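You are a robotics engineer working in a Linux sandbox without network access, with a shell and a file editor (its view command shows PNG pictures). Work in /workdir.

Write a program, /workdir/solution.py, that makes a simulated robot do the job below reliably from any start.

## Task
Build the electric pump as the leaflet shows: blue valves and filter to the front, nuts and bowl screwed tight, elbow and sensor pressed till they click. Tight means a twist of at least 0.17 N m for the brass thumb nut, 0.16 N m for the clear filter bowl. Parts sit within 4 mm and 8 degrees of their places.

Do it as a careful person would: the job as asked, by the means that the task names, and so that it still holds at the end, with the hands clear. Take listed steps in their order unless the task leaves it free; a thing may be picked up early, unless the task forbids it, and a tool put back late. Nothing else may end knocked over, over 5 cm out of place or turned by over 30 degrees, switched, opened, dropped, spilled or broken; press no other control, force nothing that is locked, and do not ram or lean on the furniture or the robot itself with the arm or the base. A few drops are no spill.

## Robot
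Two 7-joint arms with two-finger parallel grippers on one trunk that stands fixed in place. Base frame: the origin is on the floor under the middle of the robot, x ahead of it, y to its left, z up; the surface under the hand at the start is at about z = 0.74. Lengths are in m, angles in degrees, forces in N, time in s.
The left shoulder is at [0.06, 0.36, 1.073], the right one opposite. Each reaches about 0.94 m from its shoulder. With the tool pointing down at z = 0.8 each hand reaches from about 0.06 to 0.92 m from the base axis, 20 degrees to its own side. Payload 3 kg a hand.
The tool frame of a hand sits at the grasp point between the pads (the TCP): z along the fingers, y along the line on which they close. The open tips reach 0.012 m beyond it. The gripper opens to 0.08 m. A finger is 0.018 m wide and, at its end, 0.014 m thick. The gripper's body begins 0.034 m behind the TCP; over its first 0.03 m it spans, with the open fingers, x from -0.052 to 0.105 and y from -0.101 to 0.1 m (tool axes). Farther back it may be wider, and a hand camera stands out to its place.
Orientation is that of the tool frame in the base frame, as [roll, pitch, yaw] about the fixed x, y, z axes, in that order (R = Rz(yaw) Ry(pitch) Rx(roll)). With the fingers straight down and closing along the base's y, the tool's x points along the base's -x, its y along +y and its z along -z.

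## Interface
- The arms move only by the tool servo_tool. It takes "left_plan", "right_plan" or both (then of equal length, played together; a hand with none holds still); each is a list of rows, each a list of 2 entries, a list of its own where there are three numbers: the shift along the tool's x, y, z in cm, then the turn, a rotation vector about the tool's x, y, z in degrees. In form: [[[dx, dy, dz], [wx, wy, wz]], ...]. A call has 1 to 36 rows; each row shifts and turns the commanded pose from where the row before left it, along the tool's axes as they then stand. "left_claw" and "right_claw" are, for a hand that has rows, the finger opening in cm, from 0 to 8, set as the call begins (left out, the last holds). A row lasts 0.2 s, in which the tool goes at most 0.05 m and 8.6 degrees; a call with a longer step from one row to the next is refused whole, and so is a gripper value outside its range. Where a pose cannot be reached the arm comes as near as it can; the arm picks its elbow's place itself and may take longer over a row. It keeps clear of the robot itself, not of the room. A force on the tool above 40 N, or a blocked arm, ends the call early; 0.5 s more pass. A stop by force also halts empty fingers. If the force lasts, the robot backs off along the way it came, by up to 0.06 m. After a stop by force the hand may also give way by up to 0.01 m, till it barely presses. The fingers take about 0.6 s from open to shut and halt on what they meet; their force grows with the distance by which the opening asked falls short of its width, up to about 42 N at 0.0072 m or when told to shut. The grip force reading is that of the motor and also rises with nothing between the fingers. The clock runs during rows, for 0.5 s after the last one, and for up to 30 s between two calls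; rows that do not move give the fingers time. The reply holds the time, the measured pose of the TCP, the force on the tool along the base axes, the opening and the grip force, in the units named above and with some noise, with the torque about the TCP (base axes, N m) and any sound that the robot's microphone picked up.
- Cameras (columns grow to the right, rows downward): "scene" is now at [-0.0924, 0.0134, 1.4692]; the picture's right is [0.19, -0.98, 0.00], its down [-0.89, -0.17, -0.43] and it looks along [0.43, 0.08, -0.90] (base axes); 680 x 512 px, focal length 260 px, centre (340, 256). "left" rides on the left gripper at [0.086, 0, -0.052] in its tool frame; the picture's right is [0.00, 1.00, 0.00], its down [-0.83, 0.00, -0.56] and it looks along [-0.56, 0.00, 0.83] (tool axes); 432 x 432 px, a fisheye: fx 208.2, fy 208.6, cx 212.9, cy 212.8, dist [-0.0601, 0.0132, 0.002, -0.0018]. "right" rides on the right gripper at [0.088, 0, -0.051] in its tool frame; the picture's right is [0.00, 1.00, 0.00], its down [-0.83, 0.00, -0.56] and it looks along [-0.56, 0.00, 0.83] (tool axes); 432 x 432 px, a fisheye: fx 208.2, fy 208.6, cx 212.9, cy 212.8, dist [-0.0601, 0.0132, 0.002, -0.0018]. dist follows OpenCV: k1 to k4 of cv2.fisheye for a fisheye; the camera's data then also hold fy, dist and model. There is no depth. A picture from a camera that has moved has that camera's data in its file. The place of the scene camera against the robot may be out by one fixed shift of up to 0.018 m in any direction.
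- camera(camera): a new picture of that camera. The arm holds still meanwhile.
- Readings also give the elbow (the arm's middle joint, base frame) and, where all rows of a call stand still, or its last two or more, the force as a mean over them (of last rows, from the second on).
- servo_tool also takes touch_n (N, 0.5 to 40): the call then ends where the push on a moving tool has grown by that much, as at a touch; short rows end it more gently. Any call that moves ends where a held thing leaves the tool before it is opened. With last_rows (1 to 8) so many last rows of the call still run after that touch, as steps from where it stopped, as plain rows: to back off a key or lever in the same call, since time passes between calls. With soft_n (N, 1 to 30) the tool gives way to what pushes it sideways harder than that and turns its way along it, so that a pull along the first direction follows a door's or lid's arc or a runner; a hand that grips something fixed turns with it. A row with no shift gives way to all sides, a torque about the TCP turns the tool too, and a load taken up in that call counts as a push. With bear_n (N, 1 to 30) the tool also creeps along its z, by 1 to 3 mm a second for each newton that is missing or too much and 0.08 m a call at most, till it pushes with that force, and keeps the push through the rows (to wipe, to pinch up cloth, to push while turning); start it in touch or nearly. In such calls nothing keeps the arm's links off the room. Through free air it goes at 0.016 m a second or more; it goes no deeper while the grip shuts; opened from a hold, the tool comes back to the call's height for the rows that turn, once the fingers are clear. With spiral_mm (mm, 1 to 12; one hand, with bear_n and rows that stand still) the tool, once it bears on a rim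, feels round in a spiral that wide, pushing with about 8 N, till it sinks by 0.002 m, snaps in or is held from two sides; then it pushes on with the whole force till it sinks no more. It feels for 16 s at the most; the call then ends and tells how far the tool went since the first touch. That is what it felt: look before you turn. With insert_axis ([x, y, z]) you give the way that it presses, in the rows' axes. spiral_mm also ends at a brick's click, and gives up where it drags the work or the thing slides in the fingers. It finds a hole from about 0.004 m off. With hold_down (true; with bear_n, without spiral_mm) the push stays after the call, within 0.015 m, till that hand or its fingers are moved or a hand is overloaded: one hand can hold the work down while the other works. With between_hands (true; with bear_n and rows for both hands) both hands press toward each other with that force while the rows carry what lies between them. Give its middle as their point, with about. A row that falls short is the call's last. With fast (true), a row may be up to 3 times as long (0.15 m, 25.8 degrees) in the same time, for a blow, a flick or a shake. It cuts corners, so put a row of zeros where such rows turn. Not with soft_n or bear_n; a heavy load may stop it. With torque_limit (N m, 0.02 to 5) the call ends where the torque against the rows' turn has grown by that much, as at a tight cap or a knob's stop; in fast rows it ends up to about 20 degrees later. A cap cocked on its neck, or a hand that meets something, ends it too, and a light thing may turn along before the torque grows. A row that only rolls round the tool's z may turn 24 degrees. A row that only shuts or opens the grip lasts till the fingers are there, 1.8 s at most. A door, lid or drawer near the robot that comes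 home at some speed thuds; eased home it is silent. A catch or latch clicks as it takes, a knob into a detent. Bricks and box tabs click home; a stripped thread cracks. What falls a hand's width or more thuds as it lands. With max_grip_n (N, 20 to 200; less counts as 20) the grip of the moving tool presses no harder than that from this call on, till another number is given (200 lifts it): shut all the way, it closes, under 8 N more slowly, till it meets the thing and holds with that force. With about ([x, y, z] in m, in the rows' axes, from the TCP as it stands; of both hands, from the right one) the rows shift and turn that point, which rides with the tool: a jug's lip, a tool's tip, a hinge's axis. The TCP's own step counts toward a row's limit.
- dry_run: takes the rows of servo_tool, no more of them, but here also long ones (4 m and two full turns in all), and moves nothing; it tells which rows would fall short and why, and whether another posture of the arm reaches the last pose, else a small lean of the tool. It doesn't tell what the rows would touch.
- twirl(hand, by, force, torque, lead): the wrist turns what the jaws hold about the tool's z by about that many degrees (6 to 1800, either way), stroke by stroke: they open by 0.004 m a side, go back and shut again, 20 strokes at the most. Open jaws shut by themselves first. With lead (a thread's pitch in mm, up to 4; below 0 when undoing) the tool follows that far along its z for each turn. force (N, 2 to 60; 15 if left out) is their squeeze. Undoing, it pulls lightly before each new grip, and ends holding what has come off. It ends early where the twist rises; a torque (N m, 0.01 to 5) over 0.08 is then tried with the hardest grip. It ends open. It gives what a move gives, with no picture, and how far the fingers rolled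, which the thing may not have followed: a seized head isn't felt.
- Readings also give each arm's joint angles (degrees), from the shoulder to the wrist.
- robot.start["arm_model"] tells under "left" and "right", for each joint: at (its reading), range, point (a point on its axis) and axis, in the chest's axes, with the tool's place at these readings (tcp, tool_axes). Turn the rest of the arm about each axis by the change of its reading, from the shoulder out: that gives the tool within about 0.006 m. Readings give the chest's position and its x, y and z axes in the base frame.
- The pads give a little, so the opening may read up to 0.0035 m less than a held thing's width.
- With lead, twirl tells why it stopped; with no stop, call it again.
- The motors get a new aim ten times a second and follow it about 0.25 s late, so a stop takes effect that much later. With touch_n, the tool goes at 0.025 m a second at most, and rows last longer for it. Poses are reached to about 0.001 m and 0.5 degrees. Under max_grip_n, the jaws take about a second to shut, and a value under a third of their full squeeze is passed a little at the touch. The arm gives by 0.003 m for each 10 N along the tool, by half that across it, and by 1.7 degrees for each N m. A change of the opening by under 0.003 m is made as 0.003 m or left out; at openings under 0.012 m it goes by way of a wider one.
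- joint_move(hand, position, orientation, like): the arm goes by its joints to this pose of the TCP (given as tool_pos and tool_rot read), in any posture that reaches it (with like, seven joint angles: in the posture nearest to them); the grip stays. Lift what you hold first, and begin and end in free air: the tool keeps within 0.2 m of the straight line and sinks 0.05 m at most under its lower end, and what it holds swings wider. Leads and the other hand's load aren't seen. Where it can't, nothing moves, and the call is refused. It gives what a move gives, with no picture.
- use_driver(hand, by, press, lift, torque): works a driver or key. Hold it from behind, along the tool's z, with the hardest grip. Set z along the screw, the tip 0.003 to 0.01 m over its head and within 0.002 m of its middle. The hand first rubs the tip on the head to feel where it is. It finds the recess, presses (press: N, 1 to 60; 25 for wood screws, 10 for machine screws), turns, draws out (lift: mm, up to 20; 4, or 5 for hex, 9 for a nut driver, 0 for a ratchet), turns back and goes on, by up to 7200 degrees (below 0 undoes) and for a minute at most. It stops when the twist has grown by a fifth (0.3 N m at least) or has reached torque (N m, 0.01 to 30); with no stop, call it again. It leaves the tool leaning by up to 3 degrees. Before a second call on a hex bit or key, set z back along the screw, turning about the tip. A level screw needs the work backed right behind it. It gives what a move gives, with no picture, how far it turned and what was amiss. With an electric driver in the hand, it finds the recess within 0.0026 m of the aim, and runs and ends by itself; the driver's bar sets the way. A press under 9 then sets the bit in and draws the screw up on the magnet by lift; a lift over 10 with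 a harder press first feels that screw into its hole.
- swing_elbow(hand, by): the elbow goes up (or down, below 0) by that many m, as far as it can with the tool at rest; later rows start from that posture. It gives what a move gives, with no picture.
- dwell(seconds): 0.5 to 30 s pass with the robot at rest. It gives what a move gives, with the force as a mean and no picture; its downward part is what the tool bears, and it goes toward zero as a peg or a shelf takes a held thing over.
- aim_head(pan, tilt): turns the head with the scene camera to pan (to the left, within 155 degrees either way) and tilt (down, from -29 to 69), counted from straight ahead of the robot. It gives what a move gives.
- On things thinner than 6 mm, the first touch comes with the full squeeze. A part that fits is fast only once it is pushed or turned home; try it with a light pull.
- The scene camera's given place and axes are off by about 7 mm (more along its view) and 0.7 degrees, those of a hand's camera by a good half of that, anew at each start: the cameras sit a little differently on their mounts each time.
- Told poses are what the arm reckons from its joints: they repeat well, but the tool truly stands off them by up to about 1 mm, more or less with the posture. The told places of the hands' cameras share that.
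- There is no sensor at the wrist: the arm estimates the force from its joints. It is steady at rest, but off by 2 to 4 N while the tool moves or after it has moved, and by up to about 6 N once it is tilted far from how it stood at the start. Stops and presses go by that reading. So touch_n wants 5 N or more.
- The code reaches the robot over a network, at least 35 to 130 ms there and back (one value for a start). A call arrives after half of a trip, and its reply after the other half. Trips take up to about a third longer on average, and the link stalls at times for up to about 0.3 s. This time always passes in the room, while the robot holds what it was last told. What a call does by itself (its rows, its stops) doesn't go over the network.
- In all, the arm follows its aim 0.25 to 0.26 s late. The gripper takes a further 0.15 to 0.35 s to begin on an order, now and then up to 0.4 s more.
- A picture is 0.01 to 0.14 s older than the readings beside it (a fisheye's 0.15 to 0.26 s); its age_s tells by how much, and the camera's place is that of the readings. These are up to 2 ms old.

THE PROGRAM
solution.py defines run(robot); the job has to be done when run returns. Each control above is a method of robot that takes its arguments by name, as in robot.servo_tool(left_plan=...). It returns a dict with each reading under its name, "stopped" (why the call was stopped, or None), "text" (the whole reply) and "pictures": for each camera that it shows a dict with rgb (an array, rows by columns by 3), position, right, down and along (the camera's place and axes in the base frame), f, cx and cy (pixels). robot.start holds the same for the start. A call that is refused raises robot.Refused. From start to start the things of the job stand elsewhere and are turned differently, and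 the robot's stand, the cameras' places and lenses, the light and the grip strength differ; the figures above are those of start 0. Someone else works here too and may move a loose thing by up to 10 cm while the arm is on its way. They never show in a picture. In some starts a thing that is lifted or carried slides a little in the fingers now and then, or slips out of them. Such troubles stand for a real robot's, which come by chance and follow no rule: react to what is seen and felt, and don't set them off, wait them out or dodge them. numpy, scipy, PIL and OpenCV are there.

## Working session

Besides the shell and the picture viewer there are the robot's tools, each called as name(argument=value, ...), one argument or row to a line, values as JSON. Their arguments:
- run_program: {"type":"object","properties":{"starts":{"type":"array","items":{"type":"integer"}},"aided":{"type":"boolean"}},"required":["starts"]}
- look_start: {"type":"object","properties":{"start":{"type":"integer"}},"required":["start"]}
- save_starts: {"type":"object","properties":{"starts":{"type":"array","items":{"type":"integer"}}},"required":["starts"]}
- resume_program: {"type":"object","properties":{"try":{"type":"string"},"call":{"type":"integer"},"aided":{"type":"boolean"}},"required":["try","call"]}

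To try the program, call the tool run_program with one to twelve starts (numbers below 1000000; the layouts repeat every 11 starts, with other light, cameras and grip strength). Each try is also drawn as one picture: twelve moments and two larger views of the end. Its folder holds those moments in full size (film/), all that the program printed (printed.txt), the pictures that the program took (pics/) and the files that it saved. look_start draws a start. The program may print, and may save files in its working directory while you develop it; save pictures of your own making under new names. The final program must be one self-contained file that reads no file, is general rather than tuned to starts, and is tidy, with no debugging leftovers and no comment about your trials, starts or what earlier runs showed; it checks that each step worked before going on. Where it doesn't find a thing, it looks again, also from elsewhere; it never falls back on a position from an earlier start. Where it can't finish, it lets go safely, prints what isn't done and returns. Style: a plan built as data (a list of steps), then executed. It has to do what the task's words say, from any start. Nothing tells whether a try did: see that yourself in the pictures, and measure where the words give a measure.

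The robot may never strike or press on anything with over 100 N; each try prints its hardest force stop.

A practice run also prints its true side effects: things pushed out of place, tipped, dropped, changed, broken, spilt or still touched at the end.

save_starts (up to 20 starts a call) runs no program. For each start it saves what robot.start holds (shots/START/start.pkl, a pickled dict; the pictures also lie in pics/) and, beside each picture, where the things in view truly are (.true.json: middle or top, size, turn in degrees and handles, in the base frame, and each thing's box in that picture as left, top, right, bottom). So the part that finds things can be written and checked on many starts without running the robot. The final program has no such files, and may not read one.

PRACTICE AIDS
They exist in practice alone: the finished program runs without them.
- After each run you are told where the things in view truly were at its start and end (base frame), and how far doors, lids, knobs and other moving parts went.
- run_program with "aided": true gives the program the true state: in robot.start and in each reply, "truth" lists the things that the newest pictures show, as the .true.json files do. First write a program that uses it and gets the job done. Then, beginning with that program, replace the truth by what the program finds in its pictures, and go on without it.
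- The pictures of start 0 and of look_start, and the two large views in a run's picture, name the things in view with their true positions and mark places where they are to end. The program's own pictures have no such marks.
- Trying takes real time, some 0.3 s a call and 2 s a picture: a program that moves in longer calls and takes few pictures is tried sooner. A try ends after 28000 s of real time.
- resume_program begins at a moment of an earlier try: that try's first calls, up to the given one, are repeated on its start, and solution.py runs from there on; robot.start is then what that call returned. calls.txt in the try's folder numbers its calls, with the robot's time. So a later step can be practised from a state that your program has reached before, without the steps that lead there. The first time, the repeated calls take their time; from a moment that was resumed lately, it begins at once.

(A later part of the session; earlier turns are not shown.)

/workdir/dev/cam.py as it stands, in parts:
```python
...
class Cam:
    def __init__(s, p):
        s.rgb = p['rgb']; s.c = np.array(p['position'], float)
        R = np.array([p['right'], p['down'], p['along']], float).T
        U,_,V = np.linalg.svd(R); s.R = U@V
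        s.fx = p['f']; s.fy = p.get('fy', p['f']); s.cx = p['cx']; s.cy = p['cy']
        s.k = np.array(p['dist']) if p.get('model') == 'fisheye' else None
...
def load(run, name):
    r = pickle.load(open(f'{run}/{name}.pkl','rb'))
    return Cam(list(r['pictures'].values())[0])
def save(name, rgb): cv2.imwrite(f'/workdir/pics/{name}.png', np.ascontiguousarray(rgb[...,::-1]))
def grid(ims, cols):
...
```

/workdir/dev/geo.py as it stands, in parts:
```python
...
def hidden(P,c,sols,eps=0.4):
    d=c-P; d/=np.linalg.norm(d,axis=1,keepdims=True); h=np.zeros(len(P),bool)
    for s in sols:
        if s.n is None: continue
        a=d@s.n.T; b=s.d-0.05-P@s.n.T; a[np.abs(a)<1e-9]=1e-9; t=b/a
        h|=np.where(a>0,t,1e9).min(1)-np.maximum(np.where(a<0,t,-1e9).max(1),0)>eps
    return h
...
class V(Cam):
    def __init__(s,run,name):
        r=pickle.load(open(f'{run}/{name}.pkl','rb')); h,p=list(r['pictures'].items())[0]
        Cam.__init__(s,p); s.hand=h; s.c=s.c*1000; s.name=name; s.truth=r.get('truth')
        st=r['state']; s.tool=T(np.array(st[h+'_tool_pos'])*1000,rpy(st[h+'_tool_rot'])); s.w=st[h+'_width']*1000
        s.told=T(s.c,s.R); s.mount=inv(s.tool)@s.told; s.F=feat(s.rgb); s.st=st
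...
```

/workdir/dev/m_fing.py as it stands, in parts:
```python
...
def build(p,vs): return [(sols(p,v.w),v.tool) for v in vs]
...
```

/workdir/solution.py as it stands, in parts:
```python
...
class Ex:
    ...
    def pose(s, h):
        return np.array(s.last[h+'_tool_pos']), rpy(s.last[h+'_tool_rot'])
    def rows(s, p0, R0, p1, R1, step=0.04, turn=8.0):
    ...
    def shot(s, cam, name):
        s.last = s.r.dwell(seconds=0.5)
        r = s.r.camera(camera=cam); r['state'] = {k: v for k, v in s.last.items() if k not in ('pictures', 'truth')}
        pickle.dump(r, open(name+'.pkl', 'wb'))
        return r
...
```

View /workdir/pics/b.png

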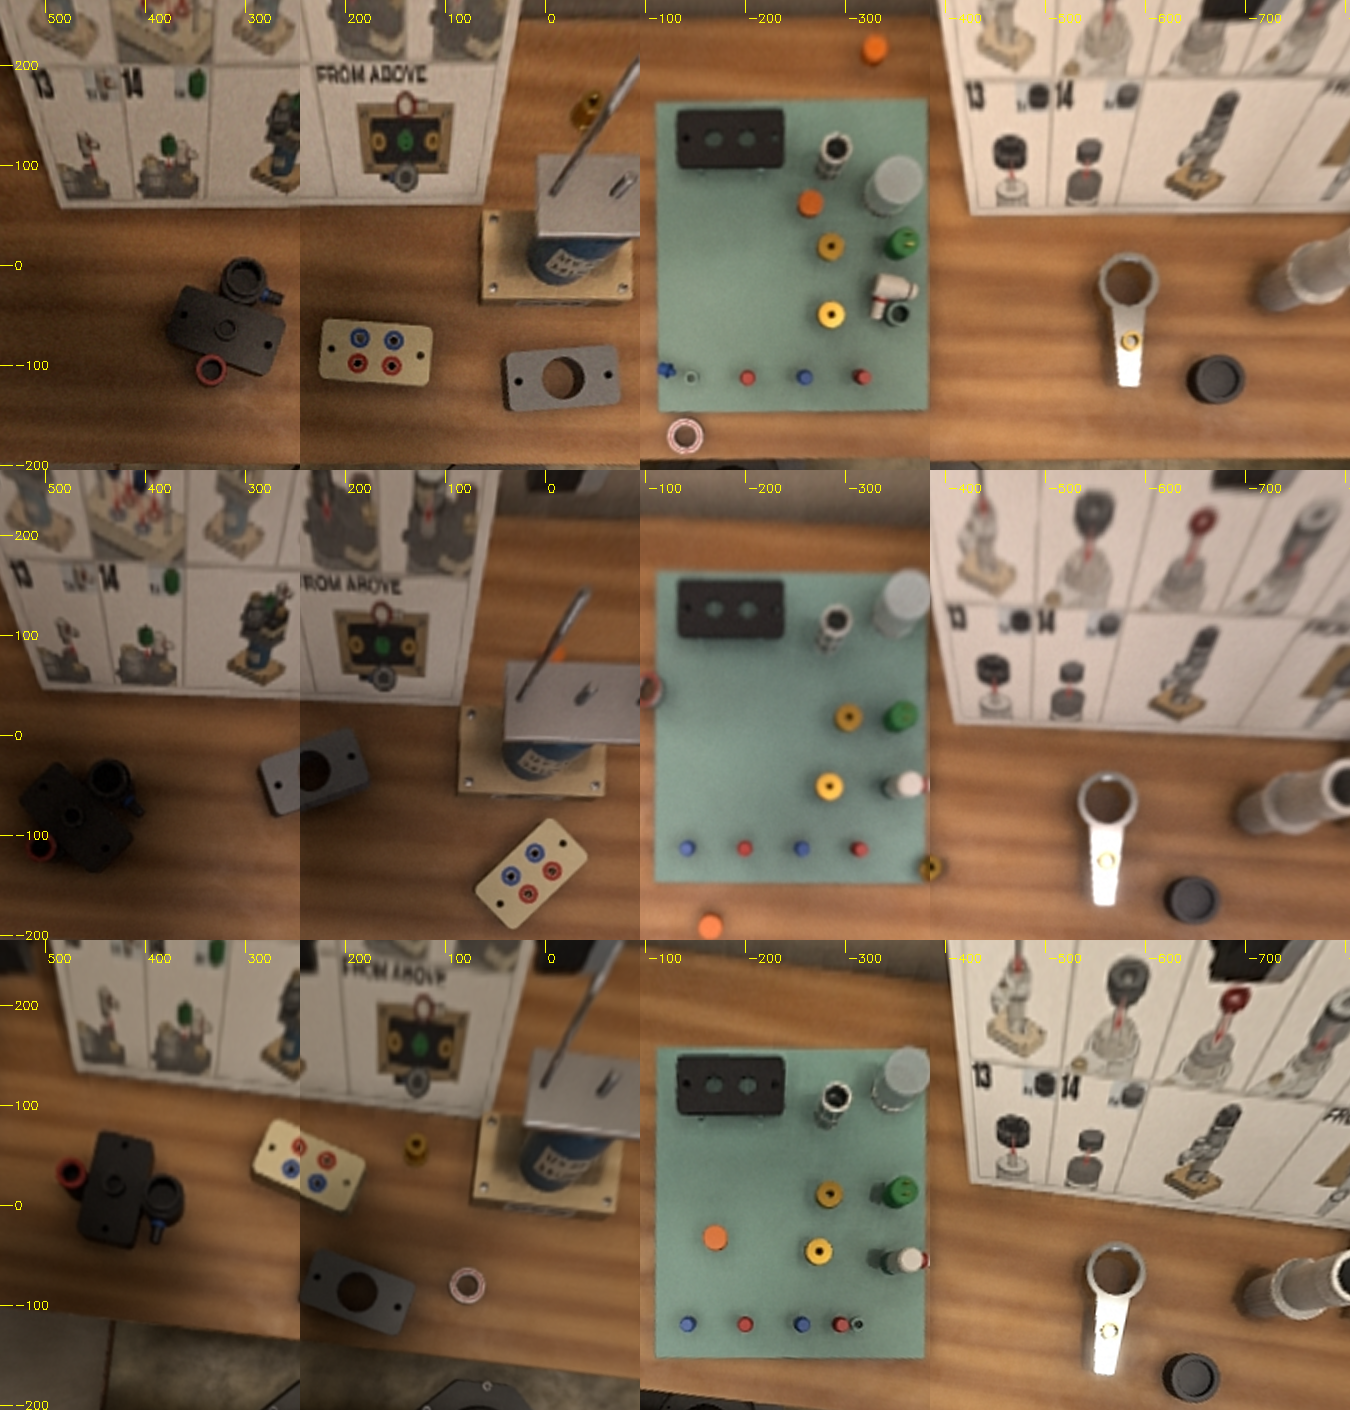

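```bash
cd /workdir
mkdir -p src; cat > src/a_geometry.py <<'EOF'
"""Builds the electric pump of the leaflet.

Lengths are in mm and angles in degrees; a pose is a 4 x 4 matrix in the base frame unless
its name says otherwise.  Every part is described by a few solids.  The same description is
used to find the part in pictures, to choose a grasp and to keep the hands clear of it.
"""
import itertools
from dataclasses import dataclass, field

import cv2
import numpy as np
from scipy.spatial.transform import Rotation


# ---------------------------------------------------------------- poses

X, Y, Z = np.eye(3)
DOWN = np.diag([-1.0, 1.0, -1.0, 1.0])


class Trouble(Exception):
    """Something did not go as it should."""


def unit(v):
    return v / np.maximum(np.linalg.norm(v, axis=-1, keepdims=True), 1e-9)


def shift(*v):
    m = np.eye(4)
    m[:3, 3] = np.ravel(v)
    return m


def turn(axis, angle=1.0):
    m = np.eye(4)
    m[:3, :3] = cv2.Rodrigues(np.radians(np.asarray(axis, float) * angle))[0]
    return m


def inverse(m):
    return np.linalg.inv(m)


def apply(m, points):
    return np.asarray(points) @ m[:3, :3].T + m[:3, 3]


def rotvec(m):
    return Rotation.from_matrix(m[:3, :3]).as_rotvec(degrees=True)


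def angle_between(a, b):
    return np.degrees(np.arctan2(np.linalg.norm(np.cross(a, b), axis=-1), (a * b).sum(-1)))


def heading(v):
    return np.degrees(np.arctan2(v[1], v[0]))


def rotation_of(m):
    out = m.copy()
    out[:3, 3] = 0
    return out


def swing(a, b):
    """The shortest rotation that takes direction a to direction b."""
    axis = np.cross(a, b)
    return turn(unit(axis) if np.linalg.norm(axis) > 1e-6 else X, angle_between(a, b))


def nudge(pose, x, pivot):
    """The pose shifted by x[:3] and turned by x[3:] about the pivot."""
    return shift(pivot + x[:3]) @ turn(x[3:]) @ shift(-pivot) @ pose


def distance(a, b):
    return float(np.linalg.norm(a[:3, 3] - b[:3, 3]))


# ---------------------------------------------------------------- shapes

def spaced(length, step):
    n = max(1, round(length / step))
    return (np.arange(n) + 0.5) / n


class Solid:
    """A convex prism along the z of its frame.

    It keeps its planes, samples of its edges (point, direction, the two faces' normals,
    crease) and samples of its skin (point, normal).  Without height it is a painted patch
    or the mouth of a hole on the face of another solid.
    """

    def __init__(self, outline, z0, z1, paint, frame=None, step=2.0, lines="bts"):
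        self.paint, self.patch = paint, z0 == z1
        frame = np.eye(4) if frame is None else frame
        low, high = (np.c_[outline, np.full(len(outline), z)] for z in (z0, z1))
        sides = np.roll(low, -1, 0) - low
        normals = unit(np.cross(sides, Z))
        planes = np.c_[np.vstack([normals, Z, -Z]), np.r_[(normals * low).sum(1), z1, -z0]]
        edges, skin, rims = [np.zeros((0, 13))], [np.zeros((0, 6))], []

        def add(target, points, *rest):
            target.append(np.c_[points, np.tile(np.hstack(rest), (len(points), 1))])

        levels = np.outer(spaced(z1 - z0, step), Z * (z1 - z0))
        for i, (side, normal) in enumerate(zip(sides, normals)):
            along = np.outer(spaced(np.linalg.norm(side), step), side)
            rims += [low[i] + along, high[i] + along]
            if "t" in lines:
                add(edges, high[i] + along, unit(side), Z if self.patch else normal, Z, 1)
            if self.patch:
                continue
            if "b" in lines:
                add(edges, low[i] + along, unit(side), normal, -Z, 1)
            if "s" in lines:
                add(edges, low[i] + levels, Z, normals[i - 1], normal, normal @ normals[i - 1] < 0.8)
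            add(skin, (low[i] + along[:, None] + levels).reshape(-1, 3), normal)
        span = np.ptp(outline, axis=0)
        grid = np.stack(np.meshgrid(*(spaced(s, step) * s for s in span)), -1).reshape(-1, 2) + outline.min(0)
        grid = grid[(grid @ planes[:-2, :2].T < planes[:-2, 3]).all(1)]
        if not self.patch:
            add(skin, np.c_[grid, np.full(len(grid), z1)], Z)
            add(skin, np.c_[grid, np.full(len(grid), z0)], -Z)
        r = frame[:3, :3].T
        edges, skin = np.vstack(edges), np.vstack(skin)
        self.edges = np.c_[apply(frame, edges[:, :3]), edges[:, 3:6] @ r, edges[:, 6:9] @ r,
                           edges[:, 9:12] @ r, edges[:, 12]]
        self.skin = np.c_[apply(frame, skin[:, :3]), skin[:, 3:] @ r]
        self.rims = apply(frame, np.vstack(rims + [low, high]))
        self.normals = planes[:, :3] @ r
        self.offsets = planes[:, 3] + self.normals @ frame[:3, 3]
        self.centre = (self.rims.min(0) + self.rims.max(0)) / 2
        self.radius = np.linalg.norm(self.rims - self.centre, axis=1).max()

    def gap(self, points):
        """How far the points lie outside the solid; below zero inside."""
        return (points @ self.normals.T - self.offsets).max(-1)

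    def crosses(self, points, rays):
        """Which of the rays that leave the points pass through the solid."""
        to_centre = self.centre - points
        near = np.flatnonzero((to_centre ** 2).sum(1) - np.maximum((to_centre * rays).sum(1), 0) ** 2
                              < self.radius ** 2)
        hit = np.zeros(len(points), bool)
        if len(near):
            rate = rays[near] @ self.normals.T + 1e-9
            t = (self.offsets - 0.05 - points[near] @ self.normals.T) / rate
            hit[near] = np.where(rate > 0, t, 1e9).min(1) - np.where(rate < 0, t, 0).max(1, initial=0) > 0.4
        return hit


def cylinder(radius, z0, z1, paint, at=(0, 0), **more):
    n = int(np.clip(radius * 2.5, 16, 40))
    a = spaced(n, 1) * 2 * np.pi
    return Solid(np.c_[np.cos(a), np.sin(a)] * radius + at, z0, z1, paint, **more)


def block(length, width, z0, z1, paint, at=(0, 0), corner=0, **more):
    outline = []
    for k, signs in enumerate([(1, 1), (-1, 1), (-1, -1), (1, -1)]):
        for a in np.radians(90 * k + (np.linspace(0, 90, 5) if corner else np.zeros(1))):
            outline.append(signs * (np.array([length, width]) / 2 - corner) + corner * np.array([np.cos(a), np.sin(a)]))
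    return Solid(np.array(outline) + at, z0, z1, paint, **more)


def disc(radius, z, paint=None, at=(0, 0), under=False):
    """A round patch facing up, or down if under; without paint, a hole."""
    frame = shift(*at, z) @ turn(X, 180 * under)
    return cylinder(radius, 0, 0, paint, frame=frame)


def bore(radius, z0, z1, at=(0, 0)):
    return [disc(radius, z0, at=at, under=True), disc(radius, z1, at=at)]


class Shape:
    """Solids and patches that move as one."""

    def __init__(self, *pieces):
        self.pieces = pieces
        self.solids = [s for s in pieces if not s.patch]
        self.edges = np.vstack([s.edges for s in pieces])
        skin = np.vstack([s.skin for s in self.solids])
        paint = np.concatenate([np.full(len(s.skin), s.paint, object) for s in self.solids])
        outside = np.all([s.gap(skin[:, :3] + 0.2 * skin[:, 3:]) > 0 for s in self.solids], axis=0)
        for s in pieces:
            if s.patch:
                paint[s.gap(skin[:, :3]) < 0.05] = s.paint
        self.rims = np.vstack([s.rims for s in self.solids])
        self.cloud = np.vstack([skin[outside, :3], self.rims])
        self.cloud = self.cloud[np.unique(np.round(self.cloud / 1.5), axis=0, return_index=True)[1]]
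        painted = np.flatnonzero(outside & np.array([p in PAINTS for p in paint]))
        painted = np.random.default_rng(0).permutation(painted)[:500]
        self.skin = skin[painted]
        self.paint = np.array([list(PAINTS).index(p) for p in paint[painted]], int)
        self.centre = (self.rims.min(0) + self.rims.max(0)) / 2
        self.radius = np.linalg.norm(self.rims - self.centre, axis=1).max()

    def hides(self, points, eye):
        rays = unit(eye - points)
        hit = np.zeros(len(points), bool)
        for solid in self.solids:
            hit |= solid.crosses(points, rays)
        return hit

    def edges_seen(self, eye):
        e = self.edges
        ray = eye - e[:, :3]
        first, second = (e[:, 6:9] * ray).sum(1) > 0, (e[:, 9:12] * ray).sum(1) > 0
        e = e[(first ^ second) | (first & second & (e[:, 12] > 0))]
        return e[~self.hides(e[:, :3], eye)]

    def skin_seen(self, eye):
        facing = (unit(eye - self.skin[:, :3]) * self.skin[:, 3:]).sum(1)
        keep = np.flatnonzero(facing > 0.15)
        keep = keep[~self.hides(self.skin[keep, :3], eye)]
        return self.skin[keep, :3], self.paint[keep], facing[keep]

    def gap(self, points):
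        return np.min([s.gap(points) for s in self.solids], axis=0)
EOF
cat > src/b_models.py <<'EOF'


# ---------------------------------------------------------------- the kit

PAINTS = {k: None for k in "wood mat brass orange steel grey black cream white clear blue red green board motor gauze".split()}

STUDS = [(-42, 0), (42, 0)]
SIDEWAYS = turn(Y, 90)


@dataclass(frozen=True)
class Hold:
    """Where the pads may close on a part: a stretch of its z, seen along the closing line."""
    width: float
    z: tuple
    at: tuple = (0, 0)
    closing: tuple = None
    length: float = 0
    cost: float = 0


@dataclass(frozen=True, eq=False)
class Kind:
    """A kind of part.  Its z points up as it sits in the pump, with the foot at zero."""
    name: str
    shape: Shape
    paints: tuple
    holds: tuple
    rests: tuple
    turns: int = 0
    two_faced: bool = False


def slab(height, paint):
    return [block(104, 56, 0, height, paint, corner=6, step=3)] + [d for at in STUDS for d in bore(3.3, 0, height, at)]


def tilts(*angles):
    return tuple((a, 0) for a in angles)


def valve(paint):
    shape = Shape(cylinder(3.4, 0, 6.4, paint, step=1.2), cylinder(7.6, 6.4, 8.4, paint, step=1.2),
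                  cylinder(6.2, 8.4, 16.6, paint, step=1.2))
    return Kind(paint + " valve", shape, (paint,), (Hold(12.4, (8.4, 16.6)),), tilts(0, 101, 180, 57))


HUB = Kind("hub", Shape(cylinder(13.2, 0, 2.8, "brass"), cylinder(10.4, 2.8, 16.5, "brass"), *bore(4.4, 0, 16.5)),
           ("brass",), (Hold(20.8, (3, 16.5)),), tilts(0, 180, 101))
BEARING = Kind("bearing", Shape(cylinder(17.5, 0, 10.8, "steel", step=1.5),
                                *[disc(r, z, paint, under=z == 0) for z in (0, 10.8)
                                  for r, paint in ((15.4, "red"), (13.3, "steel"), (11, None))]),
               ("red", "steel"), (Hold(35, (0, 10.8)),), tilts(0, 90), two_faced=True)
HOUSING = Kind("housing", Shape(*slab(19.7, "grey"), *bore(19.7, 0, 19.7)),
               ("grey",), (Hold(56, (0, 19.7), closing=(90,), length=90),), tilts(0, 90), 2, True)
DIAPHRAGM = Kind("diaphragm", Shape(*slab(4.8, "black"), *bore(8.4, 0, 4.8, (-16, 0)), *bore(8.4, 0, 4.8, (16, 0))),
                 ("black",), (Hold(56, (0, 4.8), closing=(90,), length=90),), tilts(0), 2, True)
PISTON = Kind("piston", Shape(cylinder(7.6, 0, 5, "orange"), cylinder(11.9, 5, 14.6, "orange")),
              ("orange",), (Hold(24, (5, 14.6)),), tilts(0, 180, 90, 49))
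PLATE = Kind("valve plate", Shape(*slab(17.8, "cream"),
                                  *[disc(r, 17.8, paint, (x, y)) for x in (-16, 16)
                                    for y, ring in ((-12, "blue"), (12, "red")) for r, paint in ((9, ring), (3.5, None))],
                                  *[disc(13, 0, at=(x, 0), under=True) for x in (-16, 16)]),
             ("cream",), (Hold(56, (0, 17.8), closing=(90,), length=90),), tilts(0, 180, 90, -90), 1)
BLUE_VALVE, RED_VALVE = valve("blue"), valve("red")
BARB = shift(0, -48, 10) @ inverse(SIDEWAYS)
HEAD = Kind("pump head", Shape(*slab(19.8, "black"), cylinder(11, 19.8, 26.8, "black"), disc(6.3, 26.8),
                               cylinder(14, 0, 27.4, "black", (0, 41)), disc(13.9, 27.4, "red", (0, 41)),
                               disc(9.3, 27.4, None, (0, 41)),
                               cylinder(21.3, 0, 23, "black", (0, -48)), cylinder(17.2, 23, 31.3, "black", (0, -48)),
                               disc(13.3, 31.3, at=(0, -48)),
                               cylinder(7, 21.5, 26, "blue", frame=BARB), cylinder(5, 26, 41.5, "black", frame=BARB)),
            ("black",), (Hold(56, (0, 19.8), (36, 0), (90,), 20), Hold(22, (20, 26.8), cost=4)), tilts(0, 177), 1)
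NUT = Kind("thumb nut", Shape(cylinder(7.3, 0, 5, "brass"), cylinder(12.5, 5, 14.6, "brass"), *bore(3.2, 0, 14.6)),
           ("brass",), (Hold(25, (5, 14.6)),), tilts(0, 180, 90, 44))
FILTER = Kind("filter", Shape(cylinder(12.8, 0, 35.8, "gauze"),
                              *[disc(r, z, paint, under=z == 0) for z in (0, 35.8)
                                for r, paint in ((12.75, "white"), (10.4, None))]),
              ("white", "gauze"), (Hold(25, (16, 35.8)), Hold(25, (8, 28), cost=1)), tilts(0, 90), two_faced=True)
BOWL = Kind("bowl", Shape(cylinder(21.3, 0, 8, "gauze"), cylinder(21.5, 8, 35.3, "clear", lines="ts"), disc(18, 0, under=True)),
            ("clear",), (Hold(43, (16, 35.3)), Hold(43, (9, 27), cost=1)), tilts(0, 180, 90))
SPOUT = shift(0, 0, 30.5) @ SIDEWAYS
ELBOW = Kind("elbow", Shape(cylinder(7.5, 0, 14, "white"), cylinder(11.1, 14, 38.8, "white"),
                            cylinder(7, 12, 16, "red", frame=SPOUT), cylinder(5.5, 16, 32, "white", frame=SPOUT)),
             ("white",), (Hold(22.2, (14, 38.8), closing=(90, 75, 105)), Hold(43, (26, 35), (10.5, 0), (0,), cost=2),
                          Hold(22.2, (14, 23), closing=(0,), cost=3)), ((0, 0), (180, 0), (90, 10), (-90, 10)), 1)
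SENSOR = Kind("sensor", Shape(cylinder(5.7, 0, 7.5, "brass"), cylinder(12.9, 7.5, 26, "green"),
                              *[block(5, 0.8, 26, 32.5, "brass", (0, y), lines="ts") for y in (-5, 5)]),
              ("green",), (Hold(26, (7.5, 26), closing=tuple(range(0, 180, 15))),),
              ((0, 0), (90, 0), (90, 45), (90, 90), (90, 135), (150, 0)), 2)


# ---------------------------------------------------------------- the work place

# The motor stand.  Its frame is the pump's: origin on the motor plate, x to the right, y to the back.
STAND = Shape(block(103, 55.5, -4, 0, "steel", step=3), cylinder(3.8, 0, 14, "steel", lines="s"),
              *[cylinder(2.8, 0, 79.5, "steel", at, lines="s") for at in STUDS],
              cylinder(30, -80, -4, "motor", step=4, lines="bs"), block(140, 84, -100, -80, "board", step=4),
              *[disc(4, -80, "steel", (x, y)) for x in (-60, 60) for y in (-32, 32)])
STAND_HEIGHT = 100
MAT_SIZE = (270, 310)
MAT_HEIGHT = 8
MAT = Shape(block(*MAT_SIZE, 0, MAT_HEIGHT, "mat", step=8, lines="t"))
LEAFLET = Shape(block(428, 303, -2, 0, "white", (0, 151.5), frame=turn(X, 60), step=10, lines="t"))


def finger_pads(opening):
    return Shape(*[block(16.4, 8.2, -4.5, 11.3, "black", (0, side * (opening / 2 + 3.9)), step=1.2) for side in (1, -1)])
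EOF
cat > src/c_vision.py <<'EOF'


# ---------------------------------------------------------------- pictures

class Picture:
    """One picture, with its lens, the place of its camera and what hides part of it."""

    def __init__(self, data):
        self.rgb = np.asarray(data["rgb"])
        self.focal = np.array([data["f"], data.get("fy", data["f"])], float)
        self.middle = np.array([data["cx"], data["cy"]], float)
        self.dist = np.r_[1, data["dist"]][::-1] if data.get("model") == "fisheye" else None
        self.told = shift(np.array(data["position"]) * 1000)
        self.told[:3, :3] = Rotation.from_matrix(np.array([data["right"], data["down"], data["along"]]).T).as_matrix()
        self.camera = self.told
        self.screens = []
        self.tones = cv2.GaussianBlur(np.sqrt(self.rgb.astype(np.float32) / 255), (0, 0), 0.6)
        self._lines = None

    def pixels(self, q):
        """Where points given in the camera's frame appear."""
        if self.dist is None:
            return q[..., :2] / np.maximum(q[..., 2:], 1e-6) * self.focal + self.middle
        r = np.hypot(q[..., 0], q[..., 1]) + 1e-9
        t = np.minimum(np.arctan2(r, q[..., 2]), 1.4)
        return q[..., :2] * (t * np.polyval(self.dist, t * t) / r)[..., None] * self.focal + self.middle

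    def project(self, points):
        return self.pixels(apply(inverse(self.camera), points))

    def rays(self, uv):
        xy = (np.asarray(uv, float) - self.middle) / self.focal
        if self.dist is None:
            return unit(np.concatenate([xy, np.ones_like(xy[..., :1])], -1)) @ self.camera[:3, :3].T
        d = t = np.linalg.norm(xy, axis=-1, keepdims=True) + 1e-9
        for _ in range(6):
            t = d / np.polyval(self.dist, np.minimum(t * t, 2))
        return np.concatenate([xy * np.sin(t) / d, np.cos(t)], -1) @ self.camera[:3, :3].T

    def on_level(self, uv, z):
        ray, eye = self.rays(uv), self.camera[:3, 3]
        return eye + ray * (z - eye[2]) / np.minimum(ray[..., 2:], -1e-3)

    def inside(self, uv):
        size = np.array(self.rgb.shape[1::-1])
        if self.dist is not None:
            return np.linalg.norm(uv - size / 2, axis=-1) < size[0] / 2 - 10
        return ((uv > 3) & (uv < size - 4)).all(-1)

    def free(self, q, screens=()):
        """Which points, given in the camera's frame, lie in the picture and are not hidden."""
        clear = self.inside(self.pixels(q))
        for shape, pose in list(self.screens) + [(s, inverse(self.camera) @ p) for s, p in screens]:
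            back = inverse(pose)
            clear &= ~shape.hides(apply(back, q), back[:3, 3])
        return clear

    def outline(self, shape, pose, screens=()):
        """The edges seen of a shape that has this pose in the camera's frame: points, pixels, normals."""
        edges = shape.edges_seen(inverse(pose)[:3, 3])
        edges = edges[self.free(apply(pose, edges[:, :3]), screens)]
        uv = self.pixels(apply(pose, edges[:, :3]))
        along = unit(self.pixels(apply(pose, edges[:, :3] + 0.1 * edges[:, 3:6])) - uv)
        return edges[:, :3], uv, along[:, ::-1] * (-1, 1)

    def nearest_edges(self, uv, normals, reach):
        """For each pixel the offset to the best edge along its normal, and how clear that edge is."""
        steps = np.arange(-reach - 1, reach + 1.01, 0.5)
        profile = 0
        for side in (-1, 0, 1):
            at = (uv + side * normals[:, ::-1] * (-1, 1))[:, None] + steps[:, None] * normals[:, None]
            profile = profile + cv2.remap(self.tones, at.astype(np.float32), None, cv2.INTER_CUBIC) / 3
        slope = np.linalg.norm(profile[:, 2:] - profile[:, :-2], axis=2)
        before, here, after = slope[:, :-2], slope[:, 1:-1], slope[:, 2:]
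        peak = (here >= before) & (here >= after)
        merit = peak * np.minimum(here, 0.08) * np.exp(-0.5 * (steps[2:-2] / (0.8 * reach)) ** 2)
        best = np.arange(len(uv)), merit.argmax(1)
        a, b, c = before[best], here[best], after[best]
        weight = peak[best] * np.clip((b - 0.008) / 0.03, 0, 1)
        offset = steps[2:-2][best[1]] + 0.25 * (a - c) / np.minimum(a - 2 * b + c, -1e-6)
        return np.where(weight > 0, offset, 0), weight

    @property
    def lines(self):
        """For eight directions, how clearly an edge faces that way at each pixel."""
        if self._lines is None:
            tones = cv2.GaussianBlur(self.tones, (0, 0), 0.6)
            gx, gy = (cv2.Sobel(tones, cv2.CV_32F, *d, scale=0.125) for d in ((1, 0), (0, 1)))
            xx, xy, yy = (gx * gx).sum(2), (gx * gy).sum(2), (gy * gy).sum(2)
            total = xx + yy + 1e-9
            strength = total / (total + 0.012 ** 2)
            maps = []
            for a in np.arange(8) * np.pi / 8:
                share = (xx * np.cos(a) ** 2 + xy * np.sin(2 * a) + yy * np.sin(a) ** 2) / total
                maps.append((strength * share ** 4).astype(np.float32))
            self._lines = np.array(maps)
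        return self._lines

    def lookup(self, maps, layers, uv):
        u = np.clip(np.rint(uv[..., 0]).astype(int), 0, maps.shape[2] - 1)
        v = np.clip(np.rint(uv[..., 1]).astype(int), 0, maps.shape[1] - 1)
        return maps[layers, v, u]

    def line_match(self, uv, normals):
        layers = np.rint(np.arctan2(normals[:, 1], normals[:, 0]) / (np.pi / 8)).astype(int) % 8
        return self.lookup(self.lines, layers, uv)


def fit_edges(sightings, spread, reaches):
    """Finds the parameters that lay model edges on picture edges.

    sightings(x) lists (picture, shape, pose in the camera's frame, screens); spread holds
    how far each parameter is expected to go from zero.  Returns the parameters, the share
    of the edges that were met and the parameters' uncertainty.
    """
    spread = np.maximum(np.asarray(spread, float), 1e-4)
    x, free = np.zeros(len(spread)), np.flatnonzero(spread > 1e-3)
    share, doubt = 0.0, spread.copy()
    for reach in reaches:
        now = sightings(x)
        moved = [sightings(x + 0.02 * np.eye(len(x))[i]) for i in free]
        errors, weights, slopes = [], [], []
        for k, (picture, shape, pose, screens) in enumerate(now):
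            points, uv, normals = picture.outline(shape, pose, screens)
            if len(points) < 5:
                continue
            offset, weight = picture.nearest_edges(uv, normals, reach)
            errors.append(offset)
            weights.append(weight)
            slopes.append(np.array([((picture.pixels(apply(m[k][2], points)) - uv) * normals).sum(1) / 0.02
                                    for m in moved]).T)
        if not errors:
            break
        errors, weights, slopes = np.concatenate(errors), np.concatenate(weights), np.vstack(slopes)
        step, prior = np.zeros(len(free)), spread[free] ** -2.0
        for _ in range(8):
            left = errors - slopes @ step
            w = 0.5 * weights / (1 + (left / (0.3 * reach)) ** 2)
            normal = slopes.T @ (slopes * w[:, None]) + np.diag(prior)
            step = np.linalg.solve(normal, slopes.T @ (w * errors) - prior * x[free])
        x[free] += step
        share = float(np.mean(weights * (np.abs(left) < 1)))
        doubt[free] = np.sqrt(np.diag(np.linalg.inv(normal)))
    return x, share, doubt


def refine(pictures, shape, pose, spread, reaches=(3, 2, 1.5), screens=()):
    """The pose after fitting it to the pictures, and the share of edges met."""
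    pivot = apply(pose, shape.centre)
    backs = [inverse(p.camera) for p in pictures]

    def sightings(x):
        moved = nudge(pose, x, pivot)
        return [(p, shape, back @ moved, screens) for p, back in zip(pictures, backs)]

    x, share, _ = fit_edges(sightings, spread, reaches)
    return nudge(pose, x, pivot), share
EOF
cat > build.py <<'EOF'
import glob,sys
debug='--debug' in sys.argv
fs=[f for f in sorted(glob.glob('/workdir/src/*.py')) if debug or 'zz_' not in f]
s=''.join(open(f).read() for f in fs)
open('/workdir/dev/sol.py','w').write(''.join(open(f).read() for f in fs if 'zz_' not in f))
if '--lib' not in sys.argv: open('/workdir/solution.py','w').write(s)
EOF
python3 build.py --lib; cd dev; cat > util.py <<'EOF'
import pickle, numpy as np, cv2, glob, json
from sol import *
def save(name, rgb): cv2.imwrite(f'/workdir/pics/{name}.png', np.ascontiguousarray(rgb[...,::-1]))
def grid(ims, cols):
    ims=list(ims)
    while len(ims)%cols: ims.append(np.zeros_like(ims[0]))
    return np.vstack([np.hstack(ims[i:i+cols]) for i in range(0,len(ims),cols)])
def loadpic(run,name):
    r=pickle.load(open(f'{run}/{name}.pkl','rb')); h,d=list(r['pictures'].items())[0]
    p=Picture(d); p.hand=h; p.truth=r.get('truth'); st=r.get('state'); p.data=d
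    if st and h!='scene':
        p.tool=shift(np.array(st[h+'_tool_pos'])*1000); p.tool[:3,:3]=Rotation.from_euler('xyz',st[h+'_tool_rot'],degrees=True).as_matrix(); p.opening=st[h+'_width']*1000
    return p
def zoom(p,centre,size,n=300,items=(),gam=0.7,text=None):
    t=np.array(centre,float); c=p.camera[:3,3]; d=unit(t-c); a=np.cross(d,Z)
    if np.linalg.norm(a)<0.2: a=np.cross(d,X)
    a=unit(a); b=np.cross(d,a); i,j=np.meshgrid(*[(np.arange(n)-n/2+.5)*size/n]*2)
    im=cv2.remap(p.rgb,p.project(t+i[...,None]*a+j[...,None]*b).astype(np.float32),None,cv2.INTER_CUBIC)
    im=(255*(im/255.)**gam).astype(np.uint8)
    for k,(shape,pose) in enumerate(items):
        P=apply(pose,p.outline(shape,inverse(p.camera)@pose)[0])-c; P=P*(((t-c)@d)/(P@d))[:,None]+c-t
        for x,y in zip(P@a*n/size+n/2-.5,P@b*n/size+n/2-.5): cv2.circle(im,(int(x*16),int(y*16)),12,[(255,0,255),(0,255,255)][k%2],-1,cv2.LINE_AA,4)
    if text: cv2.putText(im,text,(2,12),0,0.42,(255,255,0),1,cv2.LINE_AA)
    return im
def draw(p,items,scale=1.5):
    im=cv2.resize(p.rgb,None,fx=scale,fy=scale,interpolation=cv2.INTER_CUBIC)
    for shape,pose in items:
        for x,y in (p.outline(shape,inverse(p.camera)@pose)[1]+.5)*scale-.5: cv2.circle(im,(int(x*16),int(y*16)),10,(255,0,255),-1,cv2.LINE_AA,4)
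    return im[::-1,::-1].copy() if p.dist is not None else im
EOF
cat > t_cal.py <<'EOF'
from util import *
import time
def pads_cal(ps):
    mount=inverse(ps[0].tool)@ps[0].told
    shapes=[finger_pads(p.opening) for p in ps]
    g=np.stack(np.meshgrid(*[np.arange(-9,9.1,1.0)]*3),-1).reshape(-1,3); sc=0
    for p,s in zip(ps,shapes):
        pts,uv,n=p.outline(s,inverse(mount)); pts=pts[::3]; n=n[::3]
        sc=sc+p.line_match(p.pixels(apply(inverse(mount),pts[None]-g[:,None])),n).mean(1)
    m0=shift(g[sc.argmax()])@mount
    x,share,dbt=fit_edges(lambda x:[(p,s,inverse(nudge(m0,x,np.zeros(3))),()) for p,s in zip(ps,shapes)],[3,3,3,.4,.4,.4],(2,1.5,1.5))
    m=nudge(m0,x,np.zeros(3)); return m,mount,share,dbt
if __name__=='__main__':
  for s in (11,13,16,18):
    run=f'../runs/007_start{s}'; B,yaw=pickle.load(open(run+'/bench.pkl','rb')); B=B*1000
    out={}
    for h in 'LR':
        ps=[loadpic(run,f'{h}{k}') for k in range(6)]; t=time.time()
        m,mount,share,dbt=pads_cal(ps)
        for p in ps: p.camera=p.told@inverse(mount)@m; p.screens=[(Shape(*[block(24,26,-40,13,None,(0,sg*(p.opening/2+11))) for sg in(1,-1)],block(66,200,-90,-33,None)),inverse(m))]
        if h=='L':
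            shape=STAND; use=ps[2:]; best=[]
            for dx in range(-24,25,8):
                for dy in range(-24,25,8):
                    P=shift(B[0]+dx,B[1]+dy,840)@turn(Z,-90); best.append((refine(use[:1],shape,P,[5,5,0,0,0,0],(5,3))[1],dx,dy,P))
            P=max(best,key=lambda b:b[0])[3]
        else: shape=MAT; use=ps[1:]; P=shift(B[0],B[1],740)@turn(Z,yaw)@shift(10,-245,0)@turn(Z,-90)
        P,sh=refine(use,shape,P,[5,5,5,0,0,2],(8,6,4,3,2,1.5))
        pads=[finger_pads(p.opening) for p in ps]
        def sight(x):
            mm=nudge(m,x[:6],np.zeros(3)); PP=nudge(P,x[6:],P[:3,3])
            return [(p,s,inverse(mm),()) for p,s in zip(ps0,pads)]+[(p,shape,inverse(p.told@inverse(mount)@mm)@PP,()) for p in use]
        ps0=[loadpic(run,f'{h}{k}') for k in range(6)]
        x,sh2,db=fit_edges(sight,[3,3,3,.4,.4,.4,5,5,5,0,0,2],(3,2,1.5,1.5))
        x2,sh3,db=fit_edges(lambda x:sight(x)[6:],[3,3,0,.4,.4,.4,5,5,5,0,0,2],(3,2,1.5,1.5))
        m=nudge(m,x[:6],np.zeros(3)); P=nudge(P,x[6:],P[:3,3])
        np.set_printoptions(precision=2,suppress=True,linewidth=200)
        print(s,h,'mount',m[:3,3],rotvec(m@inverse(mount)),'pads %.2f'%share,'obj',P[:3,3],'%.2f'%heading(P[:3,0]),'%.2f'%sh,'joint dx',x[:6],'nopads',x2[:6])
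        out[h]=(m,mount,P)
    pickle.dump(out,open(f'cal{s}.pk','wb'))
EOF
time python3 t_cal.py
```

```text
11 L mount [ 88.01   0.58 -46.86] [-0.09 -0.17 -0.41] pads 0.73 obj [494.34 159.93 838.38] -89.80 0.74 joint dx [ 0.06 -0.04 -0.01 -0.03 -0.43 -0.15] nopads [ 0.27 -0.7   0.   -0.15 -0.45 -0.05]
11 R mount [ 87.15  -3.1  -52.84] [-0.36  0.44  0.13] pads 0.64 obj [498.93 -89.56 737.27] -89.73 0.97 joint dx [-0.09 -0.03  0.01 -0.15  0.24 -0.01] nopads [-0.04  0.76  0.   -0.03  0.21  0.18]
13 L mount [ 86.32  -2.66 -49.27] [ 0.16  0.27 -0.63] pads 0.71 obj [743.99 109.97 838.87] -89.77 0.78 joint dx [ 0.25 -0.04 -0.05 -0.08  0.15 -0.33] nopads [ 1.22 -0.18  0.   -0.11 -0.03 -0.32]
13 R mount [ 86.32   1.38 -54.7 ] [-0.36 -0.44  0.05] pads 0.66 obj [ 782.06 -122.43  736.95] -86.40 0.88 joint dx [-0.01 -0.02  0.   -0.09 -0.44 -0.04] nopads [ 0.02  0.12  0.   -0.08 -0.45  0.09]
16 L mount [ 88.84   0.15 -53.39] [-0.19 -0.   -0.03] pads 0.70 obj [694.33 110.9  836.99] -89.92 0.80 joint dx [ 0.14 -0.01 -0.03 -0.05 -0.19 -0.05] nopads [ 0.47  0.32  0.   -0.   -0.27 -0.09]
16 R mount [ 87.76  -1.56 -52.48] [ 0.2   0.18 -0.48] pads 0.58 obj [ 733.1  -155.2   737.82] -87.89 0.86 joint dx [ 0.37 -0.08 -0.07 -0.13  0.34 -0.23] nopads [ 0.87  0.19  0.   -0.1   0.25 -0.04]
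18 L mount [ 92.21   5.26 -57.99] [ 0.03 -0.05  0.21] pads 0.64 obj [494.01 160.14 837.93] -90.08 0.81 joint dx [ 0.06  0.02 -0.02  0.   -0.09  0.15] nopads [ 0.23  0.57  0.    0.06 -0.16  0.16]
18 R mount [ 83.38  -1.1  -52.62] [ 0.22  0.25 -0.04] pads 0.72 obj [498.58 -94.13 736.25] -83.23 0.95 joint dx [ 0.1   0.   -0.02 -0.01  0.01 -0.  ] nopads [ 1.03  0.16  0.    0.02 -0.16  0.04]
real	0m13.141s
user	0m12.758s
sys	0m0.449s
```

```bash
cd /workdir; ls; cat build.py; wc -l src/*.py dev/*.py
```

```text
build.py
dev
pics
runs
shots
solution.py
src
start0
import glob,sys
debug='--debug' in sys.argv
fs=[f for f in sorted(glob.glob('/workdir/src/*.py')) if debug or 'zz_' not in f]
s=''.join(open(f).read() for f in fs)
open('/workdir/dev/sol.py','w').write(''.join(open(f).read() for f in fs if 'zz_' not in f))
if '--lib' not in sys.argv: open('/workdir/solution.py','w').write(s)
  224 src/a_geometry.py
  108 src/b_models.py
  157 src/c_vision.py
   41 dev/base.py
   55 dev/cam.py
  128 dev/geo.py
    7 dev/look6.py
   16 dev/m_base.py
   31 dev/m_big.py
   22 dev/m_fing.py
   41 dev/m_parts.py
   14 dev/ortho.py
  489 dev/sol.py
   40 dev/t_cal.py
   29 dev/util.py
 1402 total
```

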